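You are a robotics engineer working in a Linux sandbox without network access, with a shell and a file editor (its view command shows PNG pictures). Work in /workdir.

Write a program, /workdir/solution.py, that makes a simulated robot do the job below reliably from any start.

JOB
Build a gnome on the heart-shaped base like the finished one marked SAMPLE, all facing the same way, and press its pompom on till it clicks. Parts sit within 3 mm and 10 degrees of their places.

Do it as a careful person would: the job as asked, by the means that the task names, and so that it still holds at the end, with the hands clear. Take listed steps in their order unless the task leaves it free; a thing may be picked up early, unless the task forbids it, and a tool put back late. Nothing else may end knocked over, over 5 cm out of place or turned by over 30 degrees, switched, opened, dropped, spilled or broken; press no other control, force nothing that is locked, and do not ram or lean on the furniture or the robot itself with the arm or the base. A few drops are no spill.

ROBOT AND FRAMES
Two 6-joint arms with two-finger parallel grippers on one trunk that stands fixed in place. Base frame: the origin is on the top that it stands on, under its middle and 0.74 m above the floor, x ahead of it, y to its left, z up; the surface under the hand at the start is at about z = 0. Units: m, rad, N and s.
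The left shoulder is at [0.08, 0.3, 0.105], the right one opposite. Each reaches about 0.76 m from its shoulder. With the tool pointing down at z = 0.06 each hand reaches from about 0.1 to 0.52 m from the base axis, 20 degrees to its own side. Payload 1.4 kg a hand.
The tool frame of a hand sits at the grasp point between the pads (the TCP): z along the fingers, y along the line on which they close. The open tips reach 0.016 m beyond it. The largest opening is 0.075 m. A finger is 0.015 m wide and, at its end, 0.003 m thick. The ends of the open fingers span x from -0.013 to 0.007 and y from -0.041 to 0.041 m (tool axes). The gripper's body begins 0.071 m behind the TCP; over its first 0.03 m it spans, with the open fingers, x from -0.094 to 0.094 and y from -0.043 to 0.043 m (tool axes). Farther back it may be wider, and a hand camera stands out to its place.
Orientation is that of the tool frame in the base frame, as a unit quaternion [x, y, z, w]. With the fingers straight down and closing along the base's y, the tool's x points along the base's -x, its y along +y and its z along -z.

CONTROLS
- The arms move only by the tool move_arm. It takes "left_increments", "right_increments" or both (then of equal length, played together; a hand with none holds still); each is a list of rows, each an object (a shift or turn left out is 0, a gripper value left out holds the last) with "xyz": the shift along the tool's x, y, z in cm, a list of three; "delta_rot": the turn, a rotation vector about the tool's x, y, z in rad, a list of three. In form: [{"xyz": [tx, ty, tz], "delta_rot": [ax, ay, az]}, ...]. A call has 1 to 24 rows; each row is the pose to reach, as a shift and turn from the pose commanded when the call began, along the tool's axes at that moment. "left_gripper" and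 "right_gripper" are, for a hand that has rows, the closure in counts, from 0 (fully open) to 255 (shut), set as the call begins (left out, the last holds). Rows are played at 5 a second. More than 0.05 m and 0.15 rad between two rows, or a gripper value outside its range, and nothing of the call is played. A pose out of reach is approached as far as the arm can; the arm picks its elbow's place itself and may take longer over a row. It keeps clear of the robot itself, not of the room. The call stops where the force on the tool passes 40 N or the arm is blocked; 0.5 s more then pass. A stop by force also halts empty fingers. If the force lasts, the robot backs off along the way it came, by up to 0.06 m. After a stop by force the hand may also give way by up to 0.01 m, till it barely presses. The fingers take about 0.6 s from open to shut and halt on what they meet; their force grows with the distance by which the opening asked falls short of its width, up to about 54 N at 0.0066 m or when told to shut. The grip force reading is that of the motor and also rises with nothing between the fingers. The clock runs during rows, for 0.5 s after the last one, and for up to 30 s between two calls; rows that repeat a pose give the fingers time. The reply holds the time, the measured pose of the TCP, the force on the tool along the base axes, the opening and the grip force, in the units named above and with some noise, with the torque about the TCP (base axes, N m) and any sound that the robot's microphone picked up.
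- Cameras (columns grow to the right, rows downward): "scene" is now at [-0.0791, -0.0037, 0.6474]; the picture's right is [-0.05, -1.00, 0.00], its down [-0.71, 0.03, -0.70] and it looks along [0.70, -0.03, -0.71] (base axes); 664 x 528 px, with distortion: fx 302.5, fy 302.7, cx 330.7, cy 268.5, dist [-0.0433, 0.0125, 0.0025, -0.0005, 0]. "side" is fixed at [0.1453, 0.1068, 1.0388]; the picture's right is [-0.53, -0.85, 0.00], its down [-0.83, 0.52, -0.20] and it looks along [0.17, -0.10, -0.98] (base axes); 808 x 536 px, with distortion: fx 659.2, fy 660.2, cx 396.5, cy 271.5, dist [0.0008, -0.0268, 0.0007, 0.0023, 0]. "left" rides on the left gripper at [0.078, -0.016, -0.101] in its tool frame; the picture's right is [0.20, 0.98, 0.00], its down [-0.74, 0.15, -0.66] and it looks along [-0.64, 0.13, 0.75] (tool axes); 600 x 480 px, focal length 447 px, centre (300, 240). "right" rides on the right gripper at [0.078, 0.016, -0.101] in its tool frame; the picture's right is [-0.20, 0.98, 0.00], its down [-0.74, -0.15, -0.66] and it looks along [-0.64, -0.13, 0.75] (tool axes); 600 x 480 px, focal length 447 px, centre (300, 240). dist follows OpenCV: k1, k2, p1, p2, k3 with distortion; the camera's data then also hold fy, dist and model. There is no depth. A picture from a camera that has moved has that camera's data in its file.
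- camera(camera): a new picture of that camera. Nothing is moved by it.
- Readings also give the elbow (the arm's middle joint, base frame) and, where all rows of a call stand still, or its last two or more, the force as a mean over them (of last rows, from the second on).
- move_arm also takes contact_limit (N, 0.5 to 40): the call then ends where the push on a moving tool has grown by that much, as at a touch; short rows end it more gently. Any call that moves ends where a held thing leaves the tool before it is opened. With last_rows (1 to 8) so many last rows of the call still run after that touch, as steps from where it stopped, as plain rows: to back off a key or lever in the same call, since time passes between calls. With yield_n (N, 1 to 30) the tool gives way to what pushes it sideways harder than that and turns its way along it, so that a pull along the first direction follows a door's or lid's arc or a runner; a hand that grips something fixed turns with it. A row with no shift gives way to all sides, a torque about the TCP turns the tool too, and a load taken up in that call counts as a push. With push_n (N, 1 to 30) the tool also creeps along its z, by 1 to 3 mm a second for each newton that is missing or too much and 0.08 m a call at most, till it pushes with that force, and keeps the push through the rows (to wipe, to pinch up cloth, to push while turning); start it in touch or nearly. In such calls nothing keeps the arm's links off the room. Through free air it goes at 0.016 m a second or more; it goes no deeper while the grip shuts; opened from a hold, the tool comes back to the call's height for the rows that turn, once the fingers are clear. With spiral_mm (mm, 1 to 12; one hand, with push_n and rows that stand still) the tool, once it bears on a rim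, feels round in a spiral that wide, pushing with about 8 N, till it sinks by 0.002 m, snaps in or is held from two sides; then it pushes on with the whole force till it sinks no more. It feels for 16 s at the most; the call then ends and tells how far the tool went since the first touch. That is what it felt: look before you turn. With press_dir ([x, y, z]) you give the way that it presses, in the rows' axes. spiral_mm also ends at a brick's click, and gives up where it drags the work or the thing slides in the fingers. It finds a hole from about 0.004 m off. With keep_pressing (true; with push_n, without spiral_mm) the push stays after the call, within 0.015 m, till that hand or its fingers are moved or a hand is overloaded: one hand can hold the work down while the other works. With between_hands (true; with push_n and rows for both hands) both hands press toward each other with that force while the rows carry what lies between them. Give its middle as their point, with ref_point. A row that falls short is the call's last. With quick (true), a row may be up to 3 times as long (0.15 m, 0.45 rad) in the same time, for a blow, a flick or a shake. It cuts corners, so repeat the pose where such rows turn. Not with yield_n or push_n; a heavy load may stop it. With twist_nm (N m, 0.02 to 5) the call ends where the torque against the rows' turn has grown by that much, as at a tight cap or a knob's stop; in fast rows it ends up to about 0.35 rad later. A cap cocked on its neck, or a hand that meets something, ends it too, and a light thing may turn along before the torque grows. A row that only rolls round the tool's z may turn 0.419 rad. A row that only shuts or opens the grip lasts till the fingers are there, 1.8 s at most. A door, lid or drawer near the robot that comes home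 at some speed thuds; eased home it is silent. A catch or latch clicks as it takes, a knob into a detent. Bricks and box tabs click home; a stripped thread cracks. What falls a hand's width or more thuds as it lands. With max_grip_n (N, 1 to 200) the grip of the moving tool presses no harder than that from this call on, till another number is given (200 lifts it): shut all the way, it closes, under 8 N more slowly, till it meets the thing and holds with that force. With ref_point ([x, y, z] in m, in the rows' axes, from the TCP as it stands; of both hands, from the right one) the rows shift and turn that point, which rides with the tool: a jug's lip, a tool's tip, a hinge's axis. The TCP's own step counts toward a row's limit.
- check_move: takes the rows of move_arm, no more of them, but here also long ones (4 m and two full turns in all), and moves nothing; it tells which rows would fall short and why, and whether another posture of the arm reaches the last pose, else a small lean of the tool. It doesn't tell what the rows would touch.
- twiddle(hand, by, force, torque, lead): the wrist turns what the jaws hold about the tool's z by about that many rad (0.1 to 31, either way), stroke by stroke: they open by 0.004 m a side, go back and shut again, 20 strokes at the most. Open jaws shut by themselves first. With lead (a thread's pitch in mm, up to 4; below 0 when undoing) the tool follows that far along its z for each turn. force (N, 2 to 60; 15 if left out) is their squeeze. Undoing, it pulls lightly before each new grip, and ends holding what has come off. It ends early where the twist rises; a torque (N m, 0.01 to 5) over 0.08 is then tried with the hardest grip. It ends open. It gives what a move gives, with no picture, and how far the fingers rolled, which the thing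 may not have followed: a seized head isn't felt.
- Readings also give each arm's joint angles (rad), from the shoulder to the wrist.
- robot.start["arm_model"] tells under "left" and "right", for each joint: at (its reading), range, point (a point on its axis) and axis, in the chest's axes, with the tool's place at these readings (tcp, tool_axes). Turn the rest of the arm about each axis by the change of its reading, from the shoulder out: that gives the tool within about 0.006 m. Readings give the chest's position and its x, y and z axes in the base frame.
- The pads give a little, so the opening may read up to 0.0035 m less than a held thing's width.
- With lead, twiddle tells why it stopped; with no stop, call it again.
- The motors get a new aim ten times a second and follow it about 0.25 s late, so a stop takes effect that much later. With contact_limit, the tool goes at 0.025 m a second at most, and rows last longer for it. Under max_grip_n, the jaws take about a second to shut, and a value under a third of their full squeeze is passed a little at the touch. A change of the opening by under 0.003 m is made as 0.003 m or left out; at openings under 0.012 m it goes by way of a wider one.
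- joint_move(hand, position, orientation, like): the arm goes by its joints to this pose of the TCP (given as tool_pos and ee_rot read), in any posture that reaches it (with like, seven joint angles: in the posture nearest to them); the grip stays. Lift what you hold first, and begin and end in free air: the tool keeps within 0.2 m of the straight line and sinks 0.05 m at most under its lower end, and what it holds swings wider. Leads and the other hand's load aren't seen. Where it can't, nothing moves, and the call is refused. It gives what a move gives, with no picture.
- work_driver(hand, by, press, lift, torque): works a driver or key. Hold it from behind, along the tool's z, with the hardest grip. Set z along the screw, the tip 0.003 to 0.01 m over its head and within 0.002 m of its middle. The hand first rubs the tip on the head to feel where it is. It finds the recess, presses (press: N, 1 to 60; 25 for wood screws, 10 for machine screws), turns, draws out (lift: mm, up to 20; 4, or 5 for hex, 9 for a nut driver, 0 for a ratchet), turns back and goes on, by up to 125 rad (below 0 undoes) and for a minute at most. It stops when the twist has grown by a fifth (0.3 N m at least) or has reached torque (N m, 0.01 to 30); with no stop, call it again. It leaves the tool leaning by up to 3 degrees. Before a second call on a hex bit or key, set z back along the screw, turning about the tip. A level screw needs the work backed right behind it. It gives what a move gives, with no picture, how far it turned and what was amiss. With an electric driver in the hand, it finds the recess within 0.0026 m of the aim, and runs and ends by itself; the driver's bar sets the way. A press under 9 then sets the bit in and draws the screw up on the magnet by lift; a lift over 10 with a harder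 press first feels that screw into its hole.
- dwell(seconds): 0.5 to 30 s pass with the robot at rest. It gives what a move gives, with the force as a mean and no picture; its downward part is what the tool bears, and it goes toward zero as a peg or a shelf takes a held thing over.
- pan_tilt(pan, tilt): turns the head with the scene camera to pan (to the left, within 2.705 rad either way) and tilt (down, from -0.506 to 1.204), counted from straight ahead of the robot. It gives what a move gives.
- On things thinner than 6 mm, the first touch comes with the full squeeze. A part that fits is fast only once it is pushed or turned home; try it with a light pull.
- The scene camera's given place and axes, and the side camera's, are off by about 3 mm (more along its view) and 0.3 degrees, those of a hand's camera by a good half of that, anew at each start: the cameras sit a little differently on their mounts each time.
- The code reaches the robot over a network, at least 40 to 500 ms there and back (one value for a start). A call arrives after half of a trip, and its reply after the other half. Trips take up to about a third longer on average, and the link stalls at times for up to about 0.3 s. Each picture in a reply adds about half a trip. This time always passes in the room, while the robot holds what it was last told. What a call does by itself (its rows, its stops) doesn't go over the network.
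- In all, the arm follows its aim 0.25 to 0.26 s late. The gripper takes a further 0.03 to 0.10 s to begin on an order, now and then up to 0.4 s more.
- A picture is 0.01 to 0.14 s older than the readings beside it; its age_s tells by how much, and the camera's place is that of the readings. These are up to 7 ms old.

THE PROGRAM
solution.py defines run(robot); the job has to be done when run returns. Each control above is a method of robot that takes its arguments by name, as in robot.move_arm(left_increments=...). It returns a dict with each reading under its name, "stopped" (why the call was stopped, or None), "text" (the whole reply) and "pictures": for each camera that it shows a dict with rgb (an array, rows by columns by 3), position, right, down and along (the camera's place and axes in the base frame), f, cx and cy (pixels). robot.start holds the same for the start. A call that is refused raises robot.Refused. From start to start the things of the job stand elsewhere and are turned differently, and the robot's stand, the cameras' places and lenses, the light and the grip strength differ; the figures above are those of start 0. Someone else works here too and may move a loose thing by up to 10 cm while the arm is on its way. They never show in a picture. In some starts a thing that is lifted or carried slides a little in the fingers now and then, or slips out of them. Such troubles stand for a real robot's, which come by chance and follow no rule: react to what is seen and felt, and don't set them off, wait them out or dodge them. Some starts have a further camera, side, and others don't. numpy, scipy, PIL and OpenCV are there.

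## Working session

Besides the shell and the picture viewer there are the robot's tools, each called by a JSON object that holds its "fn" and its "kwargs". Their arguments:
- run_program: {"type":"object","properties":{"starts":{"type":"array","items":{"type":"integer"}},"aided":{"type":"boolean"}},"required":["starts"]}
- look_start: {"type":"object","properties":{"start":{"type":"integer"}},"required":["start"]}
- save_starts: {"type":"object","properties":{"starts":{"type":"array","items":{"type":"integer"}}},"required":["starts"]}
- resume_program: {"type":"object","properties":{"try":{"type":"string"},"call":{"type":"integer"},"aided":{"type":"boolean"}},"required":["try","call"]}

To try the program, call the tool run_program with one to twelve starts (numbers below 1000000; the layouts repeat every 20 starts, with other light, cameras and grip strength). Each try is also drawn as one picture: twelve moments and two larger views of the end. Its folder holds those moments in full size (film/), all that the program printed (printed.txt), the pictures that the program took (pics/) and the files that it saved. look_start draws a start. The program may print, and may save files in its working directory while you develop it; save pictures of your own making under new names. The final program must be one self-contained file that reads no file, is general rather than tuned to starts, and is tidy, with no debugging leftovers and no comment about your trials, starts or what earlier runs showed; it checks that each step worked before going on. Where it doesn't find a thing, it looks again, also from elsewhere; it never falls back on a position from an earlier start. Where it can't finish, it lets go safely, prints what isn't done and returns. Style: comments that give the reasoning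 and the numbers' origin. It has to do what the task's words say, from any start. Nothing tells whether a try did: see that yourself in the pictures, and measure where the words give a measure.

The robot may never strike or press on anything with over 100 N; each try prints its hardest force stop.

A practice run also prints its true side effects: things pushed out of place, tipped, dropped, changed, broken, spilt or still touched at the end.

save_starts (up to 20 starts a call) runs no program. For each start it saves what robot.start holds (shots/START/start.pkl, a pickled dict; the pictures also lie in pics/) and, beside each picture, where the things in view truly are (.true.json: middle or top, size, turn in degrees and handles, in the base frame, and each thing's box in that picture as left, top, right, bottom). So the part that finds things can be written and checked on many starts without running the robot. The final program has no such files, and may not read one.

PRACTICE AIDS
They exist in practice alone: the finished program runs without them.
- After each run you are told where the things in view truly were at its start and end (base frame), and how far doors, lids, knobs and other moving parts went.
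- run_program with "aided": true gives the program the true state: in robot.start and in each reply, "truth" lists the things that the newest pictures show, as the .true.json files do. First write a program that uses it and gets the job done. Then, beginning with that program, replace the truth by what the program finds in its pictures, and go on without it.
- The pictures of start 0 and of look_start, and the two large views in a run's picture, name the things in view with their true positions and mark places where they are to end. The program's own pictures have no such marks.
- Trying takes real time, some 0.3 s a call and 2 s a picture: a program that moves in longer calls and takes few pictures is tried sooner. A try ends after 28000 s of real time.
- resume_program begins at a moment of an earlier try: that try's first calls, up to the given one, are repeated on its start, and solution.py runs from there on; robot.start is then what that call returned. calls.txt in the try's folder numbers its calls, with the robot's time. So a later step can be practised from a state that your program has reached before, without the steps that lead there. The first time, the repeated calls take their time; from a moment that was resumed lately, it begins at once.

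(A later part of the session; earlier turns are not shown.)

```bash
cd /workdir && cat src/60_search.py src/65_fallen.py src/70_room.py
```

```text
# ---------------------------------------------------------------- search
# Colours are log(red / green), log(green / blue) and log brightness, each less that of the
# grey table, which takes out the light and the camera's cast. Given are mean and deviation.

COLOURS = {"base": ((0.11, 0.24, 0.18), (0.05, 0.06, 0.28)), "board": ((0.20, 0.335, -0.1), (0.05, 0.06, 0.25)),
           "shoes": ((0.03, 0, -1.1), (0.12, 0.12, 0.35)), "body": ((0.05, -0.08, 0), (0.06, 0.04, 0.25)),
           "beard": ((0, 0, 0.33), (0.06, 0.06, 0.18)), "nose": ((0.17, 0.16, 0.19), (0.06, 0.06, 0.25)),
           "stake": ((0.54, -0.17, -0.07), (0.15, 0.08, 0.3)), "hat": ((0.75, -0.05, -0.44), (0.25, 0.12, 0.35)),
           "pompom": ((0.24, -0.12, 0.25), (0.1, 0.06, 0.3)), "plinth": ((-0.045, -0.085, -0.23), (0.04, 0.04, 0.25))}


def heart_paint(height):
    edge = mirrored(HEART)[::2] - [0, 10]
    return [("base", 1, level(np.vstack([0.85 * edge, 0.4 * edge]) + [0, 10], height)),
            ("base", -1, level(1.2 * edge + [0, 10], height))]


def board_paint(height):
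    edge = np.vstack([rectangle(190, 200), rectangle(190, 70), rectangle(70, 200)])
    return [("board", 1, level(0.87 * edge, height)), ("board", -1, level(1.2 * edge, height))]


def part_paint(name, inner, radius, height):
    return [(name, 1, np.array(inner, float)), (name, -1, level(circle(radius, corners=8), height))]


# Points of each thing that have its colour (weight 1), and points round it that do not (-1).
PAINT = {
    "base": heart_paint(20),
    "sample": heart_paint(50) + [("hat", 1, np.array([(*POST, z) for z in (150, 165, 180, 195)])),
                                 ("plinth", 1, level(mirrored([[40, -75], [80, -75], [80, -45]]), 30))],
    "beard board": board_paint(15),
    "hat board": board_paint(28),
    "shoes": part_paint("shoes", np.vstack([level(circle(13, corners=4), 14), level(rectangle(32, 16, (0, -30)), 9)]),
                        60, 8),
    "body": part_paint("body", level(circle(14, corners=6), 28), 50, 28),
    "beard": part_paint("beard", np.vstack([level(circle(14, corners=6), 10), [(0, -25, 8), (0, -35, 0)]]), 60, 6),
    "nose": part_paint("nose", level(circle(3, corners=4), 16), 18, 16),
    "stake": part_paint("stake", [(x, 0, z) for x in (-16, 16) for z in (84, 93)], 45, 85),
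    "hat": part_paint("hat", [(0, 0, 40), (0, 0, 55), *level(circle(10, corners=4), 18)], 50, 25),
    "pompom": part_paint("pompom", level(circle(5, corners=4), 12), 24, 12),
}
# The middle of what has a part's colour, and a radius in millimetres that has it from any side.
CORES = {name: (np.array(core) * MM, radius) for name, core, radius in (
    ("shoes", (0, -12, 8), 15), ("body", (0, 0, 26), 18), ("beard", (0, -14, 0), 14), ("nose", (0, 0, 16), 5),
    ("stake", (0, 0, 85), 13), ("hat", (0, 0, 28), 15), ("pompom", (0, 0, 11.5), 7))}
ROUND = ("body", "nose", "hat", "pompom")
NEAREST_WALL = 0.46
TABLE_TOP = np.mgrid[0.06:0.68:0.004, -0.58:0.58:0.004]


def ground(belief, spots):
    """Height of what a part would lie on at each spot: the table, or the flat top of a board, plate or plinth."""
    height = np.zeros(len(spots))
    for name in set(belief.things()) - {*SEAT, "stray"}:
        local = put(inv(belief.pose(name)), level(spots, 0))[:, :2]
        for piece in MODELS[name]:
            top = piece.points[:, 2].max()
            if not piece.drawn and top < 0.06:
                height = np.maximum(height, top * (piece.distance(level(local, top - MM)) < 0))
    return height


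def find_wall(belief, picture):
    """The y of the wall on the left, less 5 mm. It meets the table in an edge along x, beyond the board."""
    corners = put(belief.pose("beard board"), MODELS["beard board"][0].points)
    nearest = max(NEAREST_WALL, corners[:, 1].max() + 0.04)
    x, y = np.mgrid[0.2:0.67:0.005, nearest - 0.01:0.72:0.002]
    pixels = picture.project(belief.pose("scene camera"), np.dstack([x, y, 0 * x]))
    colours = cv2.remap(np.log(np.float32(picture.rgb) + 4), np.float32(pixels), None, cv2.INTER_LINEAR)
    steps = (colours[:, 3:] - colours[:, :-3]) * picture.inside(pixels[:, 3:], 12)[..., None]
    # Shadows are soft, so only a step that its neighbours lack counts. An arm's outline crosses just here and there.
    sharp = steps[:, 6:-6] - (steps[:, 12:] + steps[:, :-12]) / 2
    strength = norm(sharp.clip(-0.06, 0.06).mean(0), 1)
    return y[0, strength.argmax()] + 0.005 if strength.max() > 0.015 else nearest


class Search:
    """Looks for one thing by its colours, in those parts of a picture that no other thing explains."""

    def __init__(self, belief, picture, camera, name, before=None):
        """`before` are the colours of an earlier picture from the same place: what is unchanged is passed over."""
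        self.belief, self.picture, self.camera, self.name = belief, picture, camera, name
        self.eye = belief.pose(camera)
        # A board is nearly square: the parts on it tell its front.
        self.paint = PAINT[name] + [(part, 0.3, PAINT[part][0][2] + spot) for part, (board, spot) in STOCK.items()
                                    if board == name and belief.parent.get(part, name) == name]
        logs = np.log(cv2.GaussianBlur(picture.rgb.astype(np.float32), (0, 0), 1) + 4)
        colours = np.dstack([logs[..., 0] - logs[..., 1], logs[..., 1] - logs[..., 2], logs.mean(2)])
        # Most of the table is bare, so the median is its own colour.
        pixels = picture.project(self.eye, level(TABLE_TOP[:, 10::5, 30:-30:5].reshape(2, -1).T, 0))
        u, v = pixels[picture.inside(pixels)].astype(int).T
        colours -= np.median(colours[v, u], 0)
        self.colours, free = colours, self.unexplained()
        if before is not None:
            free *= (norm((colours - before) / (0.06, 0.06, 0.2), 2) ** 2).clip(0.1, 1)
        self.likeness = {key: free * np.exp(-0.5 * (((colours - COLOURS[key][0]) / COLOURS[key][1]) ** 2).sum(2))
                         for key, _, _ in self.paint}

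    def unexplained(self):
        belief, free = self.belief, np.ones(self.picture.rgb.shape[:2], np.float32)
        for other in set(belief.things() + ["left fingers", "right fingers"]) - set(belief.family(self.name)):
            for piece in belief.model(other):
                # A part may lie on a board or on the base's plate.
                if self.name in SEAT and other in ("base", *BOARDS) and piece.points[:, 2].max() < 0.03:
                    continue
                points = put(belief.pose(other), piece.points)
                if ((points - self.eye[:3, 3]) @ self.eye[:3, 2]).min() > 0.01:
                    cv2.fillConvexPoly(free, cv2.convexHull(np.int32(self.picture.project(self.eye, points))), 0)
        for x, y, z, radius in np.vstack([link_spheres(hand, belief.q[hand]) for hand in SIDE]):
            depth = ([x, y, z] - self.eye[:3, 3]) @ self.eye[:3, 2]
            if depth > 0.1:
                u, v = self.picture.project(self.eye, np.array([x, y, z]))
                cv2.circle(free, (int(u), int(v)), int(radius * self.picture.f / depth), 0, -1)
        return free

    def share(self, paint, spots, R):
        """How much of the paint is seen if the thing stands at each of the spots, turned by R."""
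        total = 0
        for colour, weight, points in paint:
            pixels = self.picture.project(self.eye, spots[:, None] + points @ R.T * MM)
            u, v = np.round(pixels).astype(int).clip(0, self.picture.size - 1).T
            total = total + weight * (self.likeness[colour][v, u].T * self.picture.inside(pixels, 0)).mean(1)
        return total / sum(weight for _, weight, _ in paint if weight > 0)

    def blobs(self, poses):
        """The few likeliest places of a part's core, however it lies: anywhere low, or as in one of the poses."""
        core, radius = CORES[self.name]
        spots = TABLE_TOP.reshape(2, -1).T
        spots = np.vstack([level(spots, 0) + np.outer(ground(self.belief, spots) + 0.012, UP),
                           *(put(T, [core]) for T in poses)])
        disc = level(circle(radius, corners=8), 0)
        paint = [(self.name, 1, np.vstack([disc, 0.4 * disc])), (self.name, -0.7, 3.5 * disc)]
        scores = self.share(paint, spots, self.eye[:3, :3])
        pixels, found = self.picture.project(self.eye, spots), []
        while len(found) < 3 and scores.max() > 0.08:
            found.append((scores.max(), spots[scores.argmax()]))
            scores[norm(pixels - pixels[scores.argmax()], 1) < 0.06 * self.picture.f] = 0
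        return found

    def places(self):
        step = 1 if self.name in SEAT else 2
        spots = TABLE_TOP[:, ::step, ::step].reshape(2, -1).T
        spots = np.c_[spots, ground(self.belief, spots) * (self.name in SEAT)]
        yaws = np.zeros(1) if self.name in ROUND else np.arange(36) * 10 * DEG
        rough = np.max([self.share(self.paint, spots, rot_z(yaw)) for yaw in yaws[::6]], 0)
        spots = spots[np.argsort(-rough)[:800]]
        scores = np.array([self.share(self.paint, spots, rot_z(yaw)) for yaw in yaws])
        found = []
        while len(found) < 5 and scores.max() > 0.2:
            k, i = np.unravel_index(scores.argmax(), scores.shape)
            found.append((scores[k, i], standing(*spots[i], yaws[k])))
            scores[np.ix_(abs(wrap(yaws - yaws[k])) < 25 * DEG, norm(spots - spots[i], 1) < 0.02)] = 0
        return found

    def best(self):
        """The likeliest pose anywhere on the table and the boards, or None. The edges decide among the few best."""
        doubt = np.diag(sigmas((5, 5, 0.5), (0.2, 0.2, 0.1 if self.name in ROUND else 7)) ** 2)
        screens, rated = self.belief.screens(self.name), []
        for share, T in self.places():
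            match = Match(self.picture, self.eye, MODELS[self.name], T, doubt, screens)
            if match.quality > 0.45 or self.name in SEAT:
                rated.append((share + match.quality * (0.4 if self.name in SEAT else 1),
                              nudged(T, match.twist) if match.quality > 0.45 else T))
        return max(rated, key=lambda entry: entry[0])[1] if rated else None


# ---------------------------------------------------------------- fallen parts

View = namedtuple("View", "picture eye screens")


def ways_to_lie(name):
    """Turns of a part to try: on each of its hull's larger faces, and leaning any way."""
    if name in ROUND:
        return [pointing(z) for z in ([UP] if name in BALL_HEIGHT else [UP, -UP, *directions(400)])]
    hull = ConvexHull(surface(name)[:, :3])
    ups = -hull.equations[:, :3]
    a, b, c = hull.points[hull.simplices].transpose(1, 0, 2)
    areas, faces = (ups @ ups.T > np.cos(4 * DEG)) @ norm(np.cross(b - a, c - a), 1), []
    for up in ups[np.argsort(-areas)]:
        if len(faces) < 10 and all(up @ other < np.cos(12 * DEG) for other in faces):
            faces.append(up)
    return [rot_z(yaw * DEG) @ pointing(up).T
            for ups, step in ((faces, 8), (directions(100), 18)) for up in ups for yaw in range(0, 360, step)]


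def rough_fit(model, T, views):
    """The best score of a model's outline in all views at once, within 16 mm on the level, and the pose for it."""
    shifts = level(np.mgrid[-16:17, -16:17].reshape(2, -1).T * MM, 0)
    total, count = np.zeros(len(shifts)), 10
    for picture, eye, screens in views:
        points, pixels, normals, _ = outline(picture.halved, eye, model, T)
        if len(points):
            moved = picture.halved.project(eye, points.mean(0) + shifts)
            u, v = np.round(moved - moved[len(shifts) // 2]).astype(int).clip(-28, 28).T + 28
            total, count = total + picture.halved.slide(pixels, normals, 28)[v, u] * len(points), count + len(points)
    return total.max() / count, shifted(T, shifts[total.argmax()])


def fine_fit(model, T, views):
    """Fit a model to one view after another, twice over. Gives the quality and the pose as each view has it."""
    for sigma in (sigmas(2.5, 7), sigmas(1.2, 3)):
        doubt, fits = np.diag(sigma ** 2), []
        for picture, eye, screens in views:
            # Each view is placed only as well as its arm is known.
            doubt = doubt + np.diag(sigmas(0.8, 0.3) ** 2)
            match = Match(picture, eye, model, T, doubt, screens)
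            if match.count >= 12:
                T, doubt = nudged(T, match.twist), doubt @ np.linalg.inv(np.eye(6) + 0.1 * match.information @ doubt)
            fits.append((match.quality - 0.003 * match.surprise, match.count, T))
    return sum(quality * count for quality, count, _ in fits) / (10 + sum(fit[1] for fit in fits)), [T for *_, T in fits]


def how_it_lies(belief, name, origin, spot, views, poses):
    """The best fine fit of a part whose core is on the line of sight from `origin` through `spot`.

    It may be in one of the given poses, or lie any way with its lowest point on something flat.
    """
    model, points, ray = PLAIN.get(name, MODELS[name]), surface(name)[:, :3], (spot - origin) / (spot - origin)[2]
    # The model's origin goes to its core, so that a turn in the fits doesn't shift it.
    core = pose(p=CORES[name][0])
    model, points = [piece.moved(inv(core)) for piece in model], points - core[:3, 3]
    if name in BALL_HEIGHT:
        points = model[0].points
    rough = []
    for height in np.unique(ground(belief, spot[:2] + np.vstack([circle(r, corners=12) for r in (0.015, 0.04)]))):
        for R in ways_to_lie(name):
            rough.append(rough_fit(model, pose(R, spot + ray * (height - (points @ R[2]).min() - spot[2])), views))
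    starts = []
    for _, T in sorted(rough, key=lambda fit: -fit[0]):
        axes = [2] if name in ROUND else [0, 2]
        if len(starts) < 14 and all(abs(T - U)[:3, axes].max() > 0.25 or norm((T - U)[:3, 3]) > 0.012 for U in starts):
            starts.append(T)
    starts += [T @ core for T in poses if norm((T @ core)[:2, 3] - spot[:2]) < 0.1]
    quality, fits = max((fine_fit(model, T, views) for T in starts), key=lambda fit: fit[0])
    return quality, [T @ inv(core) for T in fits]


def tell_points(name, T, view):
    """Pixels and normals of what a view would show of a part's hole, peg or lettering."""
    screens = [*view.screens, (PLAIN[name], T, -0.3 * MM)]
    return outline(view.picture, view.eye, TELLS[name], T, screens, 1.5)[1:3]


def spin_evidence(name, T, view):
    """For each spin of a part, the edges found where they should then be, less those missed."""
    evidence = []
    for spin in SPINS[name]:
        pixels, normals = tell_points(name, T @ spin, view)
        evidence.append((view.picture.probe(pixels, normals, 1.2)[1] - 0.3).sum() if len(pixels) else 0)
    return np.array(evidence)


def likeliest_spin(name, evidence):
    """The best spin, and by how much it beats all that are unlike it."""
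    spins = np.array(SPINS[name])
    best = spins[evidence.argmax()]
    if name in BALL_HEIGHT:
        unlike = spins[:, :3, 2] @ best[:3, 2] < np.cos(25 * DEG)
    else:
        period = 2 * np.pi if name == "stake" else np.pi / 2
        unlike = np.array([abs(wrap(yaw_of(spin) - yaw_of(best), period)) > 14 * DEG for spin in spins])
    return best, evidence.max() - evidence[unlike].max()


# ---------------------------------------------------------------- free room
# An arm is a cloud of spheres (x, y, z, radius). The fingers are exact; the rest is padded,
# the more the farther it is from them, so that one least clearance serves for all of it.

@lru_cache(32)
def hand_spheres(hand, opening):
    spheres = []
    for z in (15.6, 12, 8, 4, 0, -5, -11, -18, -26, -36, -48):
        low, high, inner, outer = (np.interp(-z, -FINGER[:, 0], FINGER[:, k]) for k in range(1, 5))
        spheres += [(x, side * (opening / MM / 2 + y), z, 0.4 + max(0, -z) / 25) for side in (1, -1)
                    for y in (inner, outer) for x in np.linspace(low, high, 3 + int(max(0, -z) / 15))]
    spheres += [(x, y, -73, 16) for x in np.linspace(-85, 10, 8) for y in np.linspace(-54, 54, 9)]
    spheres += [(-44, 0, z, 40) for z in (-105, -135, -166)]
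    # The camera, a cube of 26 mm, and its stalk.
    spheres += [(80, -16 * SIDE[hand], -106, 23)] + [(x, -16 * SIDE[hand], -108, 13) for x in (5, 25, 45)]
    return np.array(spheres) * MM


def link_spheres(hand, q):
    _, (foot, shoulder, elbow, wrist, centre, _), _ = linkage(hand, q)
    points = np.vstack([np.linspace(centre, wrist, 2), np.linspace(wrist, elbow, 6)[1:],
                        np.linspace(elbow, shoulder, 5)[1:], foot + np.outer((0.03, 0.07, 0.11), UP)])
    return np.c_[points, [0.047] * 11 + [0.065] * 3]


def spheres_at(T, spheres):
    return np.c_[put(T, spheres[:, :3]), spheres[:, 3]]


def gap(spheres, others):
    apart = cdist(spheres[:, :3], others[:, :3]) - others[:, 3]
    return apart.min(1) - spheres[:, 3]


def surface(name):
    """Some points on a thing, as spheres."""
    points = np.vstack([piece.points[::len(piece.points) // 40 + 1] for piece in MODELS[name]
                        if isinstance(piece, Solid)])
    return np.c_[points, np.zeros(len(points))]


# The head's mast, and the least x of the wall behind the table.
MAST = np.array([[-0.05, 0, z, 0.05] for z in np.arange(0, 0.7, 0.06)])
FARTHEST = 0.67


class Room:
    """What one arm must keep clear of, as now believed. `touching` are things that it is meant to touch."""

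    def __init__(self, belief, hand, opening=None, touching=(), loaded=True, other_q=None):
        self.belief, self.hand, other = belief, hand, OTHER[hand]
        self.own = self.cloud(hand, belief.opening[hand] if opening is None else opening, loaded)
        other_q = belief.q[other] if other_q is None else other_q
        self.other = np.vstack([spheres_at(belief.tool_at(other, other_q), self.cloud(other, belief.opening[other])),
                                link_spheres(other, other_q)])
        # The robot stops its arms short of each other by itself, so these keep 12 mm more.
        self.other = np.vstack([self.other + [0, 0, 0, 0.012], MAST])
        self.outposts = self.other[self.other[:, 3] > 0.03]
        self.things = [(MODELS[name], inv(belief.pose(name))) for name in belief.things()
                       if belief.root(name) is None and name not in touching]

    def cloud(self, hand, opening, loaded=True):
        back = inv(self.belief.pose(hand))
        return np.vstack([hand_spheres(hand, round(opening, 3))]
                         + [spheres_at(back @ self.belief.pose(name), surface(name))
                            for name in self.belief.family(hand)[1:] if loaded])

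    def clearance(self, postures):
        """The least distance to anything, for each posture."""
        hands = np.array([spheres_at(self.belief.tool_at(self.hand, q), self.own) for q in postures])
        links = np.array([link_spheres(self.hand, q) for q in postures])
        # The robot stops a hand up to 8 mm short of its own arm.
        own_arm = np.array([gap(hand[hand[:, 3] > 0.01], link[-6:]).min() for hand, link in zip(hands, links)]) - 0.008
        for hand, q in self.belief.barred:
            own_arm[(hand == self.hand) & (abs(np.array(postures) - q).max(1) < 0.08)] = -0.01
        spheres = np.concatenate([hands, links[:, :7]], 1).reshape(-1, 4)
        points = spheres[:, :3]
        free = np.min([points[:, 2], FARTHEST - points[:, 0], self.belief.wall - points[:, 1]], 0)
        for model, back in self.things:
            local = put(back, points)
            near = np.flatnonzero(norm(local[:, :2], 1) < 0.2)
            for piece in model:
                if isinstance(piece, Solid):
                    free[near] = np.minimum(free[near], piece.distance(local[near]))
        free -= spheres[:, 3]
        near = np.flatnonzero(gap(spheres, self.outposts) < 0.13)
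        free[near] = np.minimum(free[near], gap(spheres[near], self.other))
        return np.minimum(free.reshape(len(postures), -1).min(1), own_arm)

    def sweep(self, start, end):
        """How far the hand goes between two postures, counting its turn at a lever of 10 cm."""
        twist = twist_to(forward(self.hand, end), forward(self.hand, start))
        return norm(twist[:3]) + 0.1 * norm(twist[3:])

    def detours(self, q):
        """Postures above a given one and drawn back from it, leaning out as far as the wrist then has to."""
        T = forward(self.hand, q)
        back = unit((arm_foot(self.hand) - T[:3, 3]) * [1, 1, 0])
        for up, away in ((0.03, 0), (0.07, 0), (0.12, 0), (0.18, 0.02), (0.02, 0.07), (0.08, 0.08), (0.15, 0.12)):
            q = inverse(self.hand, shifted(T, up * UP + away * back))
            yield q.clip(JOINT_MIN + 0.1, JOINT_MAX - 0.1)

    def route(self, goal, wanted=0.012):
        """The shortest of some ways by straight lines in joint space that keeps clear, or None."""
        ends = [self.belief.q[self.hand], goal]
        at_ends = np.minimum(self.clearance(ends) - 1.5 * MM, wanted)
        if at_ends[1] < -MM:
            return None
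        postures = [ends[0], *self.detours(ends[0]), *self.detours(goal), parked(self.hand), goal]
        lengths = np.array([[self.sweep(a, b) + 0.03 for b in postures] for a in postures])

        def true_length(i, j):
            line = np.linspace(postures[i], postures[j], 3 + int(self.sweep(postures[i], postures[j]) / 0.012))
            # Close to its ends a way need be only about as clear as they are.
            needed = [min(wanted, *(room + 0.15 * self.sweep(q, end) for room, end in zip(at_ends, ends)))
                      for q in line]
            return lengths[i, j] if np.all(self.clearance(line) > needed) else np.inf

        found = shortest_path(lengths, true_length)
        return found and [postures[i] for i in found[1][1:]]


def parked(hand):
    """High and out to the side, where the arm hides nothing from the head. The left one stays short of any wall."""
    azimuth, spot = (0.3, (0.22, 0.36, 0.22)) if hand == "left" else (-0.65, (0.24, -0.44, 0.21))
    return inverse(hand, pose(attitude(azimuth, 0.5), spot))
```

```bash
cd /workdir && cat src/75_arms.py src/80_plans.py src/82_regrip.py
```

```text
# ---------------------------------------------------------------- moving

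# Newton metres for each radian that a joint is off its command, as the wrist's force reading shows.
STIFFNESS = np.array([80, 80, 80, 40, 10, 10])


class Trouble(Exception):
    """A step did not work. The things are looked over again before the next try."""


class Lag:
    """How far each joint stays behind its command: by its sag, and by its friction in the way it last went.

    Both grow with the lever of the weight on the joint; the numbers are fitted to the joints' readings.
    A small Kalman filter per joint follows the rest: an offset that wanders, and a factor on the friction.
    """

    FRICTION = np.array([3.7, 3, 10, 6.8, 4.7, 6.3]) * 1e-3
    FRICTION_PER_LEVER = np.array([0, 39, 0, 22, 105, 0]) * 1e-3
    SAG_PER_LEVER = np.array([0, -9.5, -7, -45, -65, 0]) * 1e-3
    WANDER = np.array([2, 2.5, 3.5, 4, 2.5, 2.5]) * 1e-3

    def __init__(self, hand):
        self.hand, self.way, self.values = hand, np.zeros(6), np.c_[np.zeros(6), np.ones(6)]
        self.P = np.array([np.diag([wander, 0.15]) ** 2 for wander in self.WANDER])

    def friction(self, q):
        return self.FRICTION + self.FRICTION_PER_LEVER * abs(weight_levers(self.hand, q))

    def rates(self, q):
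        return np.c_[np.ones(6), self.way * self.friction(q)]

    def lead(self, q):
        return self.SAG_PER_LEVER * weight_levers(self.hand, q) + (self.rates(q) * self.values).sum(1)

    def turn(self, q, step):
        """A joint that turns back has to cross its friction; the command does that at three times the pace."""
        self.way = (self.way + 3 * step / self.friction(q)).clip(-1, 1)

    def learn(self, q, miss, went):
        self.P[:, 0, 0] += self.WANDER ** 2 * min(1, 0.12 + 4 * norm(went))
        PH = np.einsum("jab,jb->ja", self.P, self.rates(q)) * (abs(self.way) > 0.9)[:, None]
        # Each move lands some 3.5 mrad off by chance.
        gain = PH / ((PH * self.rates(q)).sum(1) + 0.0035 ** 2)[:, None]
        # A joint that has not stirred was short by more than it shows.
        miss = miss + 0.003 * self.way * (abs(went) < 0.001)
        self.values = (self.values + gain * miss.clip(-0.015, 0.015)[:, None]).clip([-0.015, 0.5], [0.015, 1.8])
        self.P = self.P - gain[:, :, None] * PH[:, None, :]


class Arms:
    """Moves the arms through joint postures, and tells the belief what they read.

    `goal` is the posture meant. `command` runs ahead of it by the lag; rows count from there.
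    """

    def __init__(self, robot, belief):
        self.robot, self.belief, self.reply = robot, belief, robot.start
        self.goal, self.command = dict(belief.q), dict(belief.q)
        self.lag = {hand: Lag(hand) for hand in SIDE}

    def call(self, hand, commands, options):
        back = inv(forward(hand, self.command[hand]))
        rows = [{"xyz": (100 * row[:3, 3]).tolist(), "delta_rot": turn_of(row[:3, :3]).tolist()}
                for row in (back @ forward(hand, q) for q in commands)]
        self.reply = self.robot.move_arm(**{hand + "_increments": rows}, **options)
        self.command[hand], self.belief.opening[hand] = commands[-1], self.reply[hand + "_gripper_width"]
        # An arm at rest creeps toward its command, by millimetres in a minute.
        self.belief.moved(OTHER[hand], [read_joints(self.reply, OTHER[hand])])
        return read_joints(self.reply, hand)

    def play(self, hand, postures, way=None, free=True, **options):
        """Go through postures and come to rest. What a `free` tool then misses by is due to the lag.

        `way` says which way each joint is to push; at 0 its friction holds it.
        """
        lag, start, commands = self.lag[hand], self.belief.q[hand], [self.command[hand]]
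        for q in [*postures, postures[-1]]:
            lag.turn(q, q - self.goal[hand])
            self.goal[hand], lag.way = q, lag.way if way is None else way
            # A row may be 0.05 m and 0.15 rad long.
            step = twist_to(forward(hand, q + lag.lead(q)), forward(hand, commands[-1]))
            count = 1 + int(max(norm(step[:3]) / 0.045, norm(step[3:]) / 0.135))
            commands += list(np.linspace(commands[-1], q + lag.lead(q), count + 1)[1:])
        for first in range(1, len(commands), 24):
            q = self.call(hand, commands[first:first + 24], options)
            if self.reply["stopped"]:
                # After a stop the robot counts from where the arm is.
                lag.way = np.zeros(6)
                self.give_up(hand, q, q, f"was stopped: {self.reply['stopped']}")
            if "out of reach" in self.reply["text"]:
                self.belief.barred.append((hand, postures[-1]))
                self.give_up(hand, q, q + lag.lead(q), "can't reach its aim")
            # Lag alone leaves a joint 0.03 rad short at the most.
            if free and abs(q - commands[first:first + 24][-1]).max() > 0.06:
                q = self.call(hand, commands[first - 1:first + 24][-2::-1], {})
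                self.give_up(hand, q, q + lag.lead(q), "met something")
        self.belief.moved(hand, np.array(postures) + q - postures[-1])
        if free:
            lag.learn(q, self.goal[hand] - q, q - start)
            self.goal[hand] = q

    def give_up(self, hand, q, command, why):
        self.belief.moved(hand, [q])
        self.goal[hand], self.command[hand] = q, command
        raise Trouble(f"the {hand} arm {why}")

    def eased(self, hand, start, end, pace=0.04):
        """Rows along a straight line in joint space, starting and ending slowly."""
        poses = [forward(hand, q) for q in np.linspace(start, end, 9)]
        steps = 8 * np.array([twist_to(b, a) for a, b in zip(poses, poses[1:])])
        count = 1 + int(np.pi / 2 * max(norm(steps[:, :3], 1).max() / pace, norm(steps[:, 3:], 1).max() / (2.6 * pace)))
        return [start + (end - start) * (1 - np.cos(np.pi * (k + 1) / count)) / 2 for k in range(count)]

    def travel(self, hand, goal, opening=None):
        """Go to a posture by a way that is clear of everything; False if there is none."""
        way = Room(self.belief, hand, opening).route(goal)
        if way is None:
            return False
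        rows = []
        for q in way:
            rows += self.eased(hand, rows[-1] if rows else self.belief.q[hand], q)
        self.play(hand, rows, **({} if opening is None else {hand + "_gripper": self.counts(opening)}))
        return True

    def follow(self, hand, poses, free=True):
        """Take the tool through true poses."""
        postures = [self.belief.joints_for(hand, T) for T in poses]
        self.play(hand, [q.clip(JOINT_MIN + 0.015, JOINT_MAX - 0.015) for q in postures], free=free)

    def glide(self, hand, T, pace=0.01, free=True):
        """Take the tool in a straight line from its goal to a pose."""
        start = self.belief.tool_at(hand, self.goal[hand])
        twist = twist_to(T, start)
        count = 1 + int(max(norm(twist[:3]), 0.1 * norm(twist[3:])) / pace)
        self.follow(hand, [nudged(start, twist * (k + 1) / count) for k in range(count)], free)

    def rise(self, hand, height, pace=0.01, free=True):
        self.glide(hand, shifted(self.belief.tool_at(hand, self.goal[hand]), height * UP), pace, free)

    def nudge(self, hand, step, free=True):
        """Turn some joints a little. The others are left to their friction, which holds them dead still."""
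        count = 1 + int(abs(step).max() / 0.008)
        self.play(hand, [self.belief.q[hand] + step * (k + 1) / count for k in range(count)], np.sign(step), free)

    def settle(self, hand, frame, target, gauge, tries=10):
        """Bring the tool, or the part that it holds, so near a pose that `gauge` times its miss is within 1.

        Each joint that turns lands a few mrad off, so only those turn that are needed and scatter least.
        """
        belief, friction = self.belief, self.lag[hand].friction(self.belief.q[hand])
        # The more friction a joint has, the farther it jumps when it breaks loose.
        scatter = friction / friction.mean()
        for attempt in range(tries + 1):
            miss = gauge @ twist_to(target, belief.pose(frame))
            if abs(miss).max() < 1 or attempt == tries:
                return abs(miss).max() < 1
            rates, options = gauge @ belief.joint_effects(hand, frame), []
            for chosen in product((0, 1), repeat=6):
                step = np.linalg.lstsq(rates * chosen, miss, rcond=1e-9)[0] * chosen
                if abs(miss - rates @ step).max() < 0.75 and abs(step).max() < 0.2:
                    options.append((norm(rates * chosen * scatter) + 30 * norm(step), chosen, step))
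            if not options:
                return False
            self.nudge(hand, min(options)[2])

    def bear(self, hand, frame, start, force):
        """Push down from the posture `start`, through the origin of a held part, with a force in newtons.

        A soft joint gives way by its torque over its stiffness. Commanding just that keeps the push upright.
        """
        torques = -force * self.belief.joint_effects(hand, frame)[2]
        rows = np.linspace(self.goal[hand], start + torques / STIFFNESS, 4)[1:]
        self.play(hand, rows, np.clip(torques / 0.3, -1, 1), free=False)

    @staticmethod
    def counts(opening):
        return int(np.clip(round(255 * (1 - opening / FULL_OPENING)), 0, 255))

    def open(self, hand, opening):
        self.play(hand, [self.belief.q[hand]] * 3, np.zeros(6), False, **{hand + "_gripper": self.counts(opening)})

    def shut(self, hand, force):
        """Shut the jaws, which takes them up to 2 s, and give the width between them."""
        self.play(hand, [self.belief.q[hand]] * 8, np.zeros(6), False, max_grip_n=force, **{hand + "_gripper": 255})
        return self.belief.opening[hand]


# ---------------------------------------------------------------- grips
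# A grip is a pose of the tool in the part's frame, with the width between the jaws.

Grip = namedtuple("Grip", "cost pose width")
ALL_ROUND = range(0, 360, 15)
BALL_PAD = (0.5, 0, 11.5)


def grips(width, heights, azimuths, pitches, pad=(0, 0, 9), axis=(0, 0)):
    """Grips to set a part with. The jaws close level on its axis; the fingers come from an azimuth
    (0 is from its front) and lean by a pitch, in degrees. The first azimuth and pitch are the best."""
    found = []
    for (height, azimuth), pitch in product(np.broadcast(heights, azimuths), pitches):
        R = attitude((90 + azimuth) * DEG, pitch * DEG)
        cost = abs(pitch - pitches[0]) / 30 + (abs(azimuth) / 25 if len(azimuths) < 12 else 0)
        found.append(Grip(cost, pose(R, (np.array([*axis, height]) - R @ pad) * MM), width * MM))
    return found


# Height above its seat at which a part meets its post, pin or hole; how far off it
# may then be along its own x and y (in metres); the grips to set it with.
Handling = namedtuple("Handling", "entry play grips")
HANDLING = {
    # Coming in aslant, a finger has to pass over a toe, so those grips are higher.
    "shoes": Handling((POST_TOP - 20) * MM, (1.3 * MM,) * 2,
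                      grips(42, (13, 13, 13, 16.5, 16.5, 19.5, 19.5), (0, 10, -10, 20, -20, 30, -30),
                            (50, 43, 36, 28, 20))),
    "body": Handling((POST_TOP - 36) * MM, (1.3 * MM,) * 2, grips(55, 20, ALL_ROUND, (42, 50, 35))),
    "beard": Handling((POST_TOP - 91) * MM, (1.3 * MM,) * 2, grips(45.1, 11.4, (0, 8, -8, 15, -15), (36, 43, 28, 50))),
    "nose": Handling(7.05 * MM, (0.75 * MM,) * 2, grips(19, 16, ALL_ROUND, (30, 38, 22, 46), BALL_PAD)),
    "stake": Handling(13 * MM, (0.45 * MM, 0.5 * MM), grips(54.2, 89, (0,), (12, 20, 5, 28, 36, 44))),
    "hat": Handling((POST_TOP - 103) * MM, (1.3 * MM,) * 2, grips(44.5, 13, ALL_ROUND, (46, 53, 40))),
    "pompom": Handling(8.9 * MM, (0.75 * MM,) * 2, grips(24.9, 11.5, ALL_ROUND, (42, 50, 34, 58), BALL_PAD)),
}
POST_GRIPS = grips(9, 118, (0, 90, 180, 270) * 3, (36, 28, 44, 52), axis=POST)[:16]

# A step of handling. `away` is the way from the grip to where the hand comes from, along the part's axes.
# `turn` is that of the part on its seat, or of the base; `meeting` the posture of a hand that hands over.
Plan = namedtuple("Plan", "cost hand grip opening away turn meeting", defaults=(UP, None, None))

# A part is carried, and an empty hand comes in, this far above where it would touch.
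HEADROOM = 0.02
LIFT = 0.04


def opening_for(grip, spare=0.03):
    return min(FULL_OPENING, grip.width + spare)


def seat_of(belief, name, turn=0.0):
    parent, spot = SEAT[name]
    return belief.pose(parent) @ offset(spot) @ standing(0, 0, 0, turn)


def column(belief, hand, T, heights):
    """Postures for a pose of the tool raised by each of the heights, or None if one is out of reach."""
    postures = [belief.joints_for(hand, shifted(T, height * UP), 0.05) for height in heights]
    return None if any(q is None for q in postures) else postures


def strain(postures, clearance):
    """Cost of postures that come near a limit of the joints or near anything else."""
    postures = np.array(postures)
    spare = np.minimum(postures - JOINT_MIN, JOINT_MAX - postures).min()
    return max(0, 1 - spare / 0.25) + 0.6 * abs(postures[:, 4] - np.pi / 2).max() + max(0, 1 - clearance / 0.008)


def lowest_release(room, T, entry):
    """How far above its seat the hand has to let a part go, for the post not to meet the gripper; or None."""
    for height in np.arange(0, min(0.036, entry / 3), 0.004):
        postures = column(room.belief, room.hand, T, [height])
        if postures and room.clearance(postures)[0] > (0.004 if height else 0.0008):
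            return height
    return None


class Setting:
    """The ways in which one hand can set a part in its place."""

    def __init__(self, belief, name, hand):
        alone = belief.supposing({name: seat_of(belief, name)}, {OTHER[hand]: parked(OTHER[hand])})
        self.room, self.name, self.costs = Room(alone, hand, HANDLING[name].grips[0].width + 0.002, [name]), name, {}

    def cost(self, T):
        room, entry = self.room, HANDLING[self.name].entry
        # The hand comes from the gnome's front half, so that it doesn't hide the nose's hole behind the post.
        if self.name == "nose" and T[:3, 2] @ seat_of(room.belief, "nose")[:3, 1] < 0.2:
            return np.inf
        postures = column(room.belief, room.hand, T, (entry / 2, entry + HEADROOM))
        drop = lowest_release(room, T, entry) if postures else None
        return np.inf if drop is None else drop / 0.025 + strain(postures, room.clearance(postures).min())

    def best(self, grip):
        """Cost and turn of the part for a grip."""
        belief, name, ways = self.room.belief, self.name, []
        # Body and hat look alike all round. They keep the front that the kit gave them, unless a fall has lost it.
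        turns = ALL_ROUND if name in BALL_HEIGHT else ALL_ROUND[::6] if name in set(ROUND) & belief.fallen else [0]
        for turn in np.array(turns) * DEG:
            T = seat_of(belief, name, turn) @ grip.pose
            key = tuple(T.round(5).flat)
            if key not in self.costs:
                self.costs[key] = self.cost(T)
            ways.append((grip.cost + self.costs[key], turn))
        return min(ways)


def taking_cost(room, name, grip, away, spared=0.0):
    """Cost of closing a grip on a part where it lies and lifting it. The last `spared` metres may touch."""
    belief, T = room.belief, room.belief.pose(name)
    shifts = [T[:3, :3] @ away * back for back in (spared, HEADROOM, LIFT)] + [LIFT * UP]
    postures = [belief.joints_for(room.hand, shifted(T @ grip.pose, shift), 0.05) for shift in shifts]
    clearance = 0 if any(q is None for q in postures) else room.clearance(postures[:3]).min()
    return strain(postures, clearance) if clearance > 0.0012 else np.inf


def grip_held(belief, name):
    """The grip by which a part is held. Its cost is infinite unless it is near one to set the part with."""
    T, listed = inv(belief.local[name]), HANDLING[name].grips
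    miss, cost = min((abs(twist_to(T, grip.pose) / sigmas(8, 14)).max(), grip.cost) for grip in listed)
    return Grip(cost if miss < 1 else np.inf, T, belief.opening[belief.parent[name]] + 0.0012)


def ranked(plans):
    return sorted((plan for plan in plans if plan.cost < np.inf), key=lambda plan: plan.cost)


def cheapest(plans):
    return next(iter(ranked(plans)), None)


def plan_for(belief, name):
    """The best hand and grip that take a part from where it is and set it in its place, or None."""
    holder, plans = belief.root(name), []
    for hand in [holder] if holder else SIDE:
        setting, opening = Setting(belief, name, hand), opening_for(HANDLING[name].grips[0])
        taking = Room(belief.supposing(postures={OTHER[hand]: parked(OTHER[hand])}), hand, opening)
        for grip in [grip_held(belief, name)] if holder else HANDLING[name].grips:
            cost = 0 if holder else taking_cost(taking, name, grip, UP)
            if cost + grip.cost < np.inf:
                more, turn = setting.best(grip)
                plans.append(Plan(cost + more, hand, grip, opening, UP, turn))
    return cheapest(plans)


def ways_to_end(belief, name):
    """A plan for each hand and grip that could set a part, however it came by it."""
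    plans = []
    for hand in SIDE:
        setting = Setting(belief, name, hand)
        for grip in HANDLING[name].grips:
            cost, turn = setting.best(grip)
            plans.append(Plan(cost, hand, grip, opening_for(grip, SNUG), -grip.pose[:3, 2], turn))
    return ranked(plans)


# ---------------------------------------------------------------- turning the base

def sweep_of(start, shift, turn, count):
    """Poses of the base while it is shifted and turned evenly."""
    return [nudged(start, np.r_[shift, 0, 0, 0, turn] * share) for share in np.linspace(0, 1, count)]


def plate_clearance(belief, poses):
    rim = np.vstack([put(T, level(mirrored(HEART), z) * MM) for T in poses for z in (10, 20)])
    return min(piece.distance(put(inv(belief.pose(name)), rim)).min() for name in belief.things()
               if name not in belief.family("base") and belief.root(name) is None
               for piece in MODELS[name] if isinstance(piece, Solid))


def plan_turn(belief, shift, turn):
    """The best hand and grip on the post for shifting and turning the base, or None."""
    plans, opening = [], opening_for(POST_GRIPS[0])
    poses = sweep_of(belief.pose("base"), shift, turn, 5)
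    for hand in [hand for hand in SIDE if not belief.held(hand)]:
        alone = belief.supposing(postures={OTHER[hand]: parked(OTHER[hand])})
        for grip in POST_GRIPS:
            columns = [column(belief, hand, T @ grip.pose, (0, 0.03)) for T in poses]
            if all(columns):
                clearance = min(Room(alone.supposing({"base": poses[k]}), hand, opening).clearance(columns[k]).min()
                                for k in (0, 2, 4))
                if clearance > 0.003:
                    plans.append(Plan(grip.cost + strain(sum(columns, []), clearance), hand, grip, opening, UP, turn))
    return cheapest(plans)


# ---------------------------------------------------------------- viewpoints

def view_merit(belief, lens, hand, q, names, focus, beside):
    """How much of the named things a posture shows; best seen crosswise to a camera at `beside`."""
    belief = belief.supposing(postures={hand: q})
    eye = belief.pose(hand + " camera")
    merit = sum(np.log(3 + len(outline(lens, eye, MODELS[name], belief.pose(name), belief.screens(name), 4)[0]))
                for name in names)
    ray = unit(focus - eye[:3, 3])
    if beside is not None:
        merit += 2 * np.log(0.1 + norm(np.cross(unit(ray * [1, 1, 0]), unit((focus - beside) * [1, 1, 0]))))
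        around = focus + level(circle(0.012, corners=8), 0.003)
        merit -= 4 * hidden(around, eye, belief.screens(names[0])).mean()
    # Looking down by 30 degrees shows both the heights of things and their tops.
    return merit - ((np.arcsin(-ray[2]) - 30 * DEG) / (30 * DEG)) ** 2


def viewpoints(belief, lens, hand, names, focus, beside=None, others=()):
    """(merit, posture) for a hand's camera to watch things from, best first. `others`: the other arm's postures."""
    rooms = [Room(belief, hand, FULL_OPENING, other_q=q) for q in (belief.q[OTHER[hand]], *others)]
    mount, found = belief.local[hand + " camera"], []
    plane = np.arctan2(*(focus - arm_foot(hand))[1::-1])
    for azimuth, pitch, distance, dip in product(range(-84, 85, 12), (15, 28, 40, 52), (0.21, 0.25, 0.29, 0.34), (0.1, 0.3)):
        R = attitude(plane + azimuth * DEG, pitch * DEG) @ mount[:3, :3]
        # The fingers hide the picture's lower part, so the focus goes above its middle.
        q = belief.joints_for(hand, pose(R, focus - distance * R @ unit([0, -dip, 1])) @ inv(mount), 0.08)
        if q is not None and all(room.clearance([q])[0] > 0.018 for room in rooms):
            found.append((view_merit(belief, lens, hand, q, names, focus, beside), q))
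    return sorted(found, key=lambda view: -view[0])


# ---------------------------------------------------------------- from hand to hand
# A part that has fallen over, or lies awkwardly, is picked up by any pinch that reaches it.
# It is then passed between the hands until one has it by a grip to set it with.

# The jaws open this much wider than the part, and a hand comes in along its fingers from this far.
SNUG = 0.016
RUN_IN = 0.07


def diameters(width, height):
    return [(width, (0, 0, height), (x, y, 0)) for x, y in circle(1, corners=12)[:6]]


# Lines between two opposite faces of each part: width, middle and direction.
PINCH_LINES = {
    "shoes": [(42, (0, 0, 8), (1, 0, 0)), (56.4, (0, -28, 6), (1, 0, 0))]
    + [(16, (x, y, 8), UP) for x, y in ((0, 13), (12, 6), (-12, 6))],
    "body": diameters(55, 16) + diameters(49, 40) + [(55, (x, y, 27.5), UP) for x, y in circle(13, corners=4)],
    "beard": [(45.1, (0, 0, 6), (1, 0, 0)), (39.2, (0, -20, 4.4), (1, 0, 0))]
    + [(12, (x, y, 6), UP) for x, y in ((0, 14), (13, 5), (-13, 5))],
    "nose": [(19, (0, 0, 16), across) for across in directions(36)[:18]] + diameters(4.9, 3),
    "stake": [(12.1, (0, 0, 45), (1, 0, 0)), (54.2, (0, 0, 89), (1, 0, 0)), (4, (0, 0, 40), (0, 1, 0)),
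              (4.2, (0, 0, 76), (0, 1, 0))],
    "hat": diameters(44.5, 11) + diameters(35, 34),
    "pompom": [(24.9, (0, 0, 11.5), across) for across in directions(36)[:18]],
}
# Where such a line meets the pads, with a cost: flat parts and the nose's peg may get only a corner of the tips.
PINCH_PADS = [(0, (0.3, 0, 12)), (0.2, (0.3, 0, 13.5)), (0.4, (3.5, 0, 13.5)), (0.4, (-3.5, 0, 13.5))]


def backed(T, distance):
    """A tool's pose drawn back along its fingers."""
    return shifted(T, -distance * T[:3, 2])


def solids_gap(model, spheres):
    return min((piece.distance(spheres[:, :3]) - spheres[:, 3]).min() for piece in model if isinstance(piece, Solid))


@lru_cache(None)
def pinches(name):
    """Grips on each of those lines, from all round, by which a hand meets no other bit of the part."""
    found = []
    for (width, middle, across), side, angle in product(PINCH_LINES[name], (1, -1), range(0, 360, 18)):
        R = pointing(side * np.array(across), angle * DEG)[:, [1, 2, 0]]
        for cost, pad in PINCH_PADS[:1 if name in ROUND and width > 6 else None]:
            grip = Grip(cost, pose(R, (middle - R @ pad) * MM), width * MM)
            stages = product(SIDE, ((0, grip.width + 0.003), (0.015, opening_for(grip, SNUG))))
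            if all(solids_gap(MODELS[name], spheres_at(backed(grip.pose, back), hand_spheres(hand, opening))) > 0
                   for hand, (back, opening) in stages):
                found.append(grip)
    return found


def hands_gap(giver, one, other):
    """The least room between the hands while the taker comes in and shuts and the giver opens and leaves."""
    least = np.inf
    for backs in ((None, None), (None, 0), (0, None), (None, 0.012), (0.012, None), (None, 0.03), (0.03, None)):
        hands = [(hand, grip.pose, grip.width) if back is None else (hand, backed(grip.pose, back), opening_for(grip, SNUG))
                 for hand, grip, back in zip((giver, OTHER[giver]), (one, other), backs)]
        for (_, T, opening), (hand, U, width) in (hands, hands[::-1]):
            least = min(least, solids_gap(hand_model(opening), spheres_at(inv(T) @ U, hand_spheres(hand, width))))
        least = min(least, gap(*(spheres_at(T, hand_spheres(hand, width)) for hand, T, width in hands)).min())
        if least < MM:
            break
    return least


@lru_cache(None)
def offerings(hand):
    """Postures that hold a hand out over the middle of the table, turned every way that it can be."""
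    spots = np.random.default_rng(0).uniform((0.2, -0.12, 0.14), (0.42, 0.12, 0.3), (300, 16, 3))
    postures = [inverse(hand, pose(pointing(z, roll * np.pi / 8), spot), 0.2)
                for z, row in zip(directions(300), spots) for roll, spot in enumerate(row)]
    return [(q, forward(hand, q)) for q in postures if q is not None]


def meeting(belief, giver, far, near=None):
    """(cost, the giver's posture) from which the other hand can come to the pose `far`, clear
    of everything, and on to the pose `near`. Both poses are in the frame of the giver's tool."""
    taker, options = OTHER[giver], []
    for q, T in offerings(giver):
        postures = [inverse(taker, T @ far, 0.15)]
        if postures[0] is not None and near is not None:
            postures.append(inverse(taker, T @ near, 0.15))
        if postures[-1] is not None:
            options.append((strain([q, *postures], 1) + 3 * T[2, 3], q))
    for cost, q in sorted(options, key=lambda option: option[0])[:12]:
        met = belief.supposing(postures={giver: q, taker: parked(taker)})
        postures = [met.joints_for(taker, met.pose(giver) @ T, 0.05) for T in (far, far if near is None else near)]
        if (all(p is not None for p in postures) and Room(met, giver).clearance([q])[0] > 0.025
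                and Room(met, taker).clearance(postures[:1])[0] > 0.006
                and Room(met, taker, other_q=parked(giver)).clearance(postures).min() > 0.015):
            return cost, q
    return np.inf, None


def ways_to_begin(belief, name):
    """A plan for each hand and pinch that can pick a part up as it lies."""
    plans = []
    for hand in SIDE:
        alone = belief.supposing(postures={OTHER[hand]: parked(OTHER[hand])})
        for grip in pinches(name) + HANDLING[name].grips:
            R, opening, away = belief.pose(name)[:3, :3] @ grip.pose[:3, :3], opening_for(grip, SNUG), -grip.pose[:3, 2]
            if R[2, 2] < -0.4:
                # The tips may graze what the part lies on. Jaws that close aslant would tip it.
                cost = taking_cost(Room(alone, hand, opening), name, grip, away, 0.0025 if name in ("nose", "stake") else 0)
                plans.append(Plan(cost + grip.cost / 2 + abs(R[2, 1]), hand, grip, opening, away))
    return ranked(plans)


def thinned(items, count):
    return [items[k] for k in np.random.default_rng(0).permutation(len(items))[:count]]


def plan_regrip(belief, name):
    """The next step on the cheapest way from hand to hand: picking the part up, or taking it over. Or None."""
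    holder = belief.root(name)
    if holder:
        begins = [Plan(0, holder, grip_held(belief, name), 0)]
    else:
        begins = ways_to_begin(belief, name)[:50]
    between = [Plan(0, hand, grip, opening_for(grip, SNUG), -grip.pose[:3, 2])
               for hand in SIDE for grip in thinned(pinches(name), 70)]
    ends = ways_to_end(belief, name)[:60]
    nodes, meetings = [None, *begins, *between, *ends], {}
    # A handover costs 3, and more the less the hands come from opposite sides.
    aways, hands = np.array([-plan.grip.pose[:3, 2] for plan in nodes[1:]]), np.array([plan.hand for plan in nodes[1:]])
    lengths = np.full((len(nodes) + 1,) * 2, np.inf)
    lengths[1:-1, 1:-1] = np.where((aways @ aways.T < 0) & (hands[:, None] != hands), 4 + aways @ aways.T, np.inf)
    lengths[0, 1:1 + len(begins)] = [1 + plan.cost for plan in begins]
    lengths[len(nodes) - len(ends):-1, -1] = [1 + plan.cost for plan in ends]

    def true_length(i, j):
        if i == 0 or j == len(nodes):
            return lengths[i, j]
        giver, one, other = nodes[i].hand, nodes[i].grip, nodes[j].grip
        room = hands_gap(giver, one, other)
        if room < MM:
            return np.inf
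        near, holding = inv(one.pose) @ other.pose, belief.supposing({name: inv(one.pose)}, parent=giver)
        cost, meetings[i, j] = meeting(holding, giver, backed(near, RUN_IN), near)
        return lengths[i, j] + max(0, 3 - room / MM) if cost < np.inf else np.inf

    found = shortest_path(lengths, true_length)
    if found is None:
        return None if holder else cheapest(begins)
    first, second = found[1][1:3]
    return nodes[second]._replace(meeting=meetings[first, second]) if holder else nodes[first]
```

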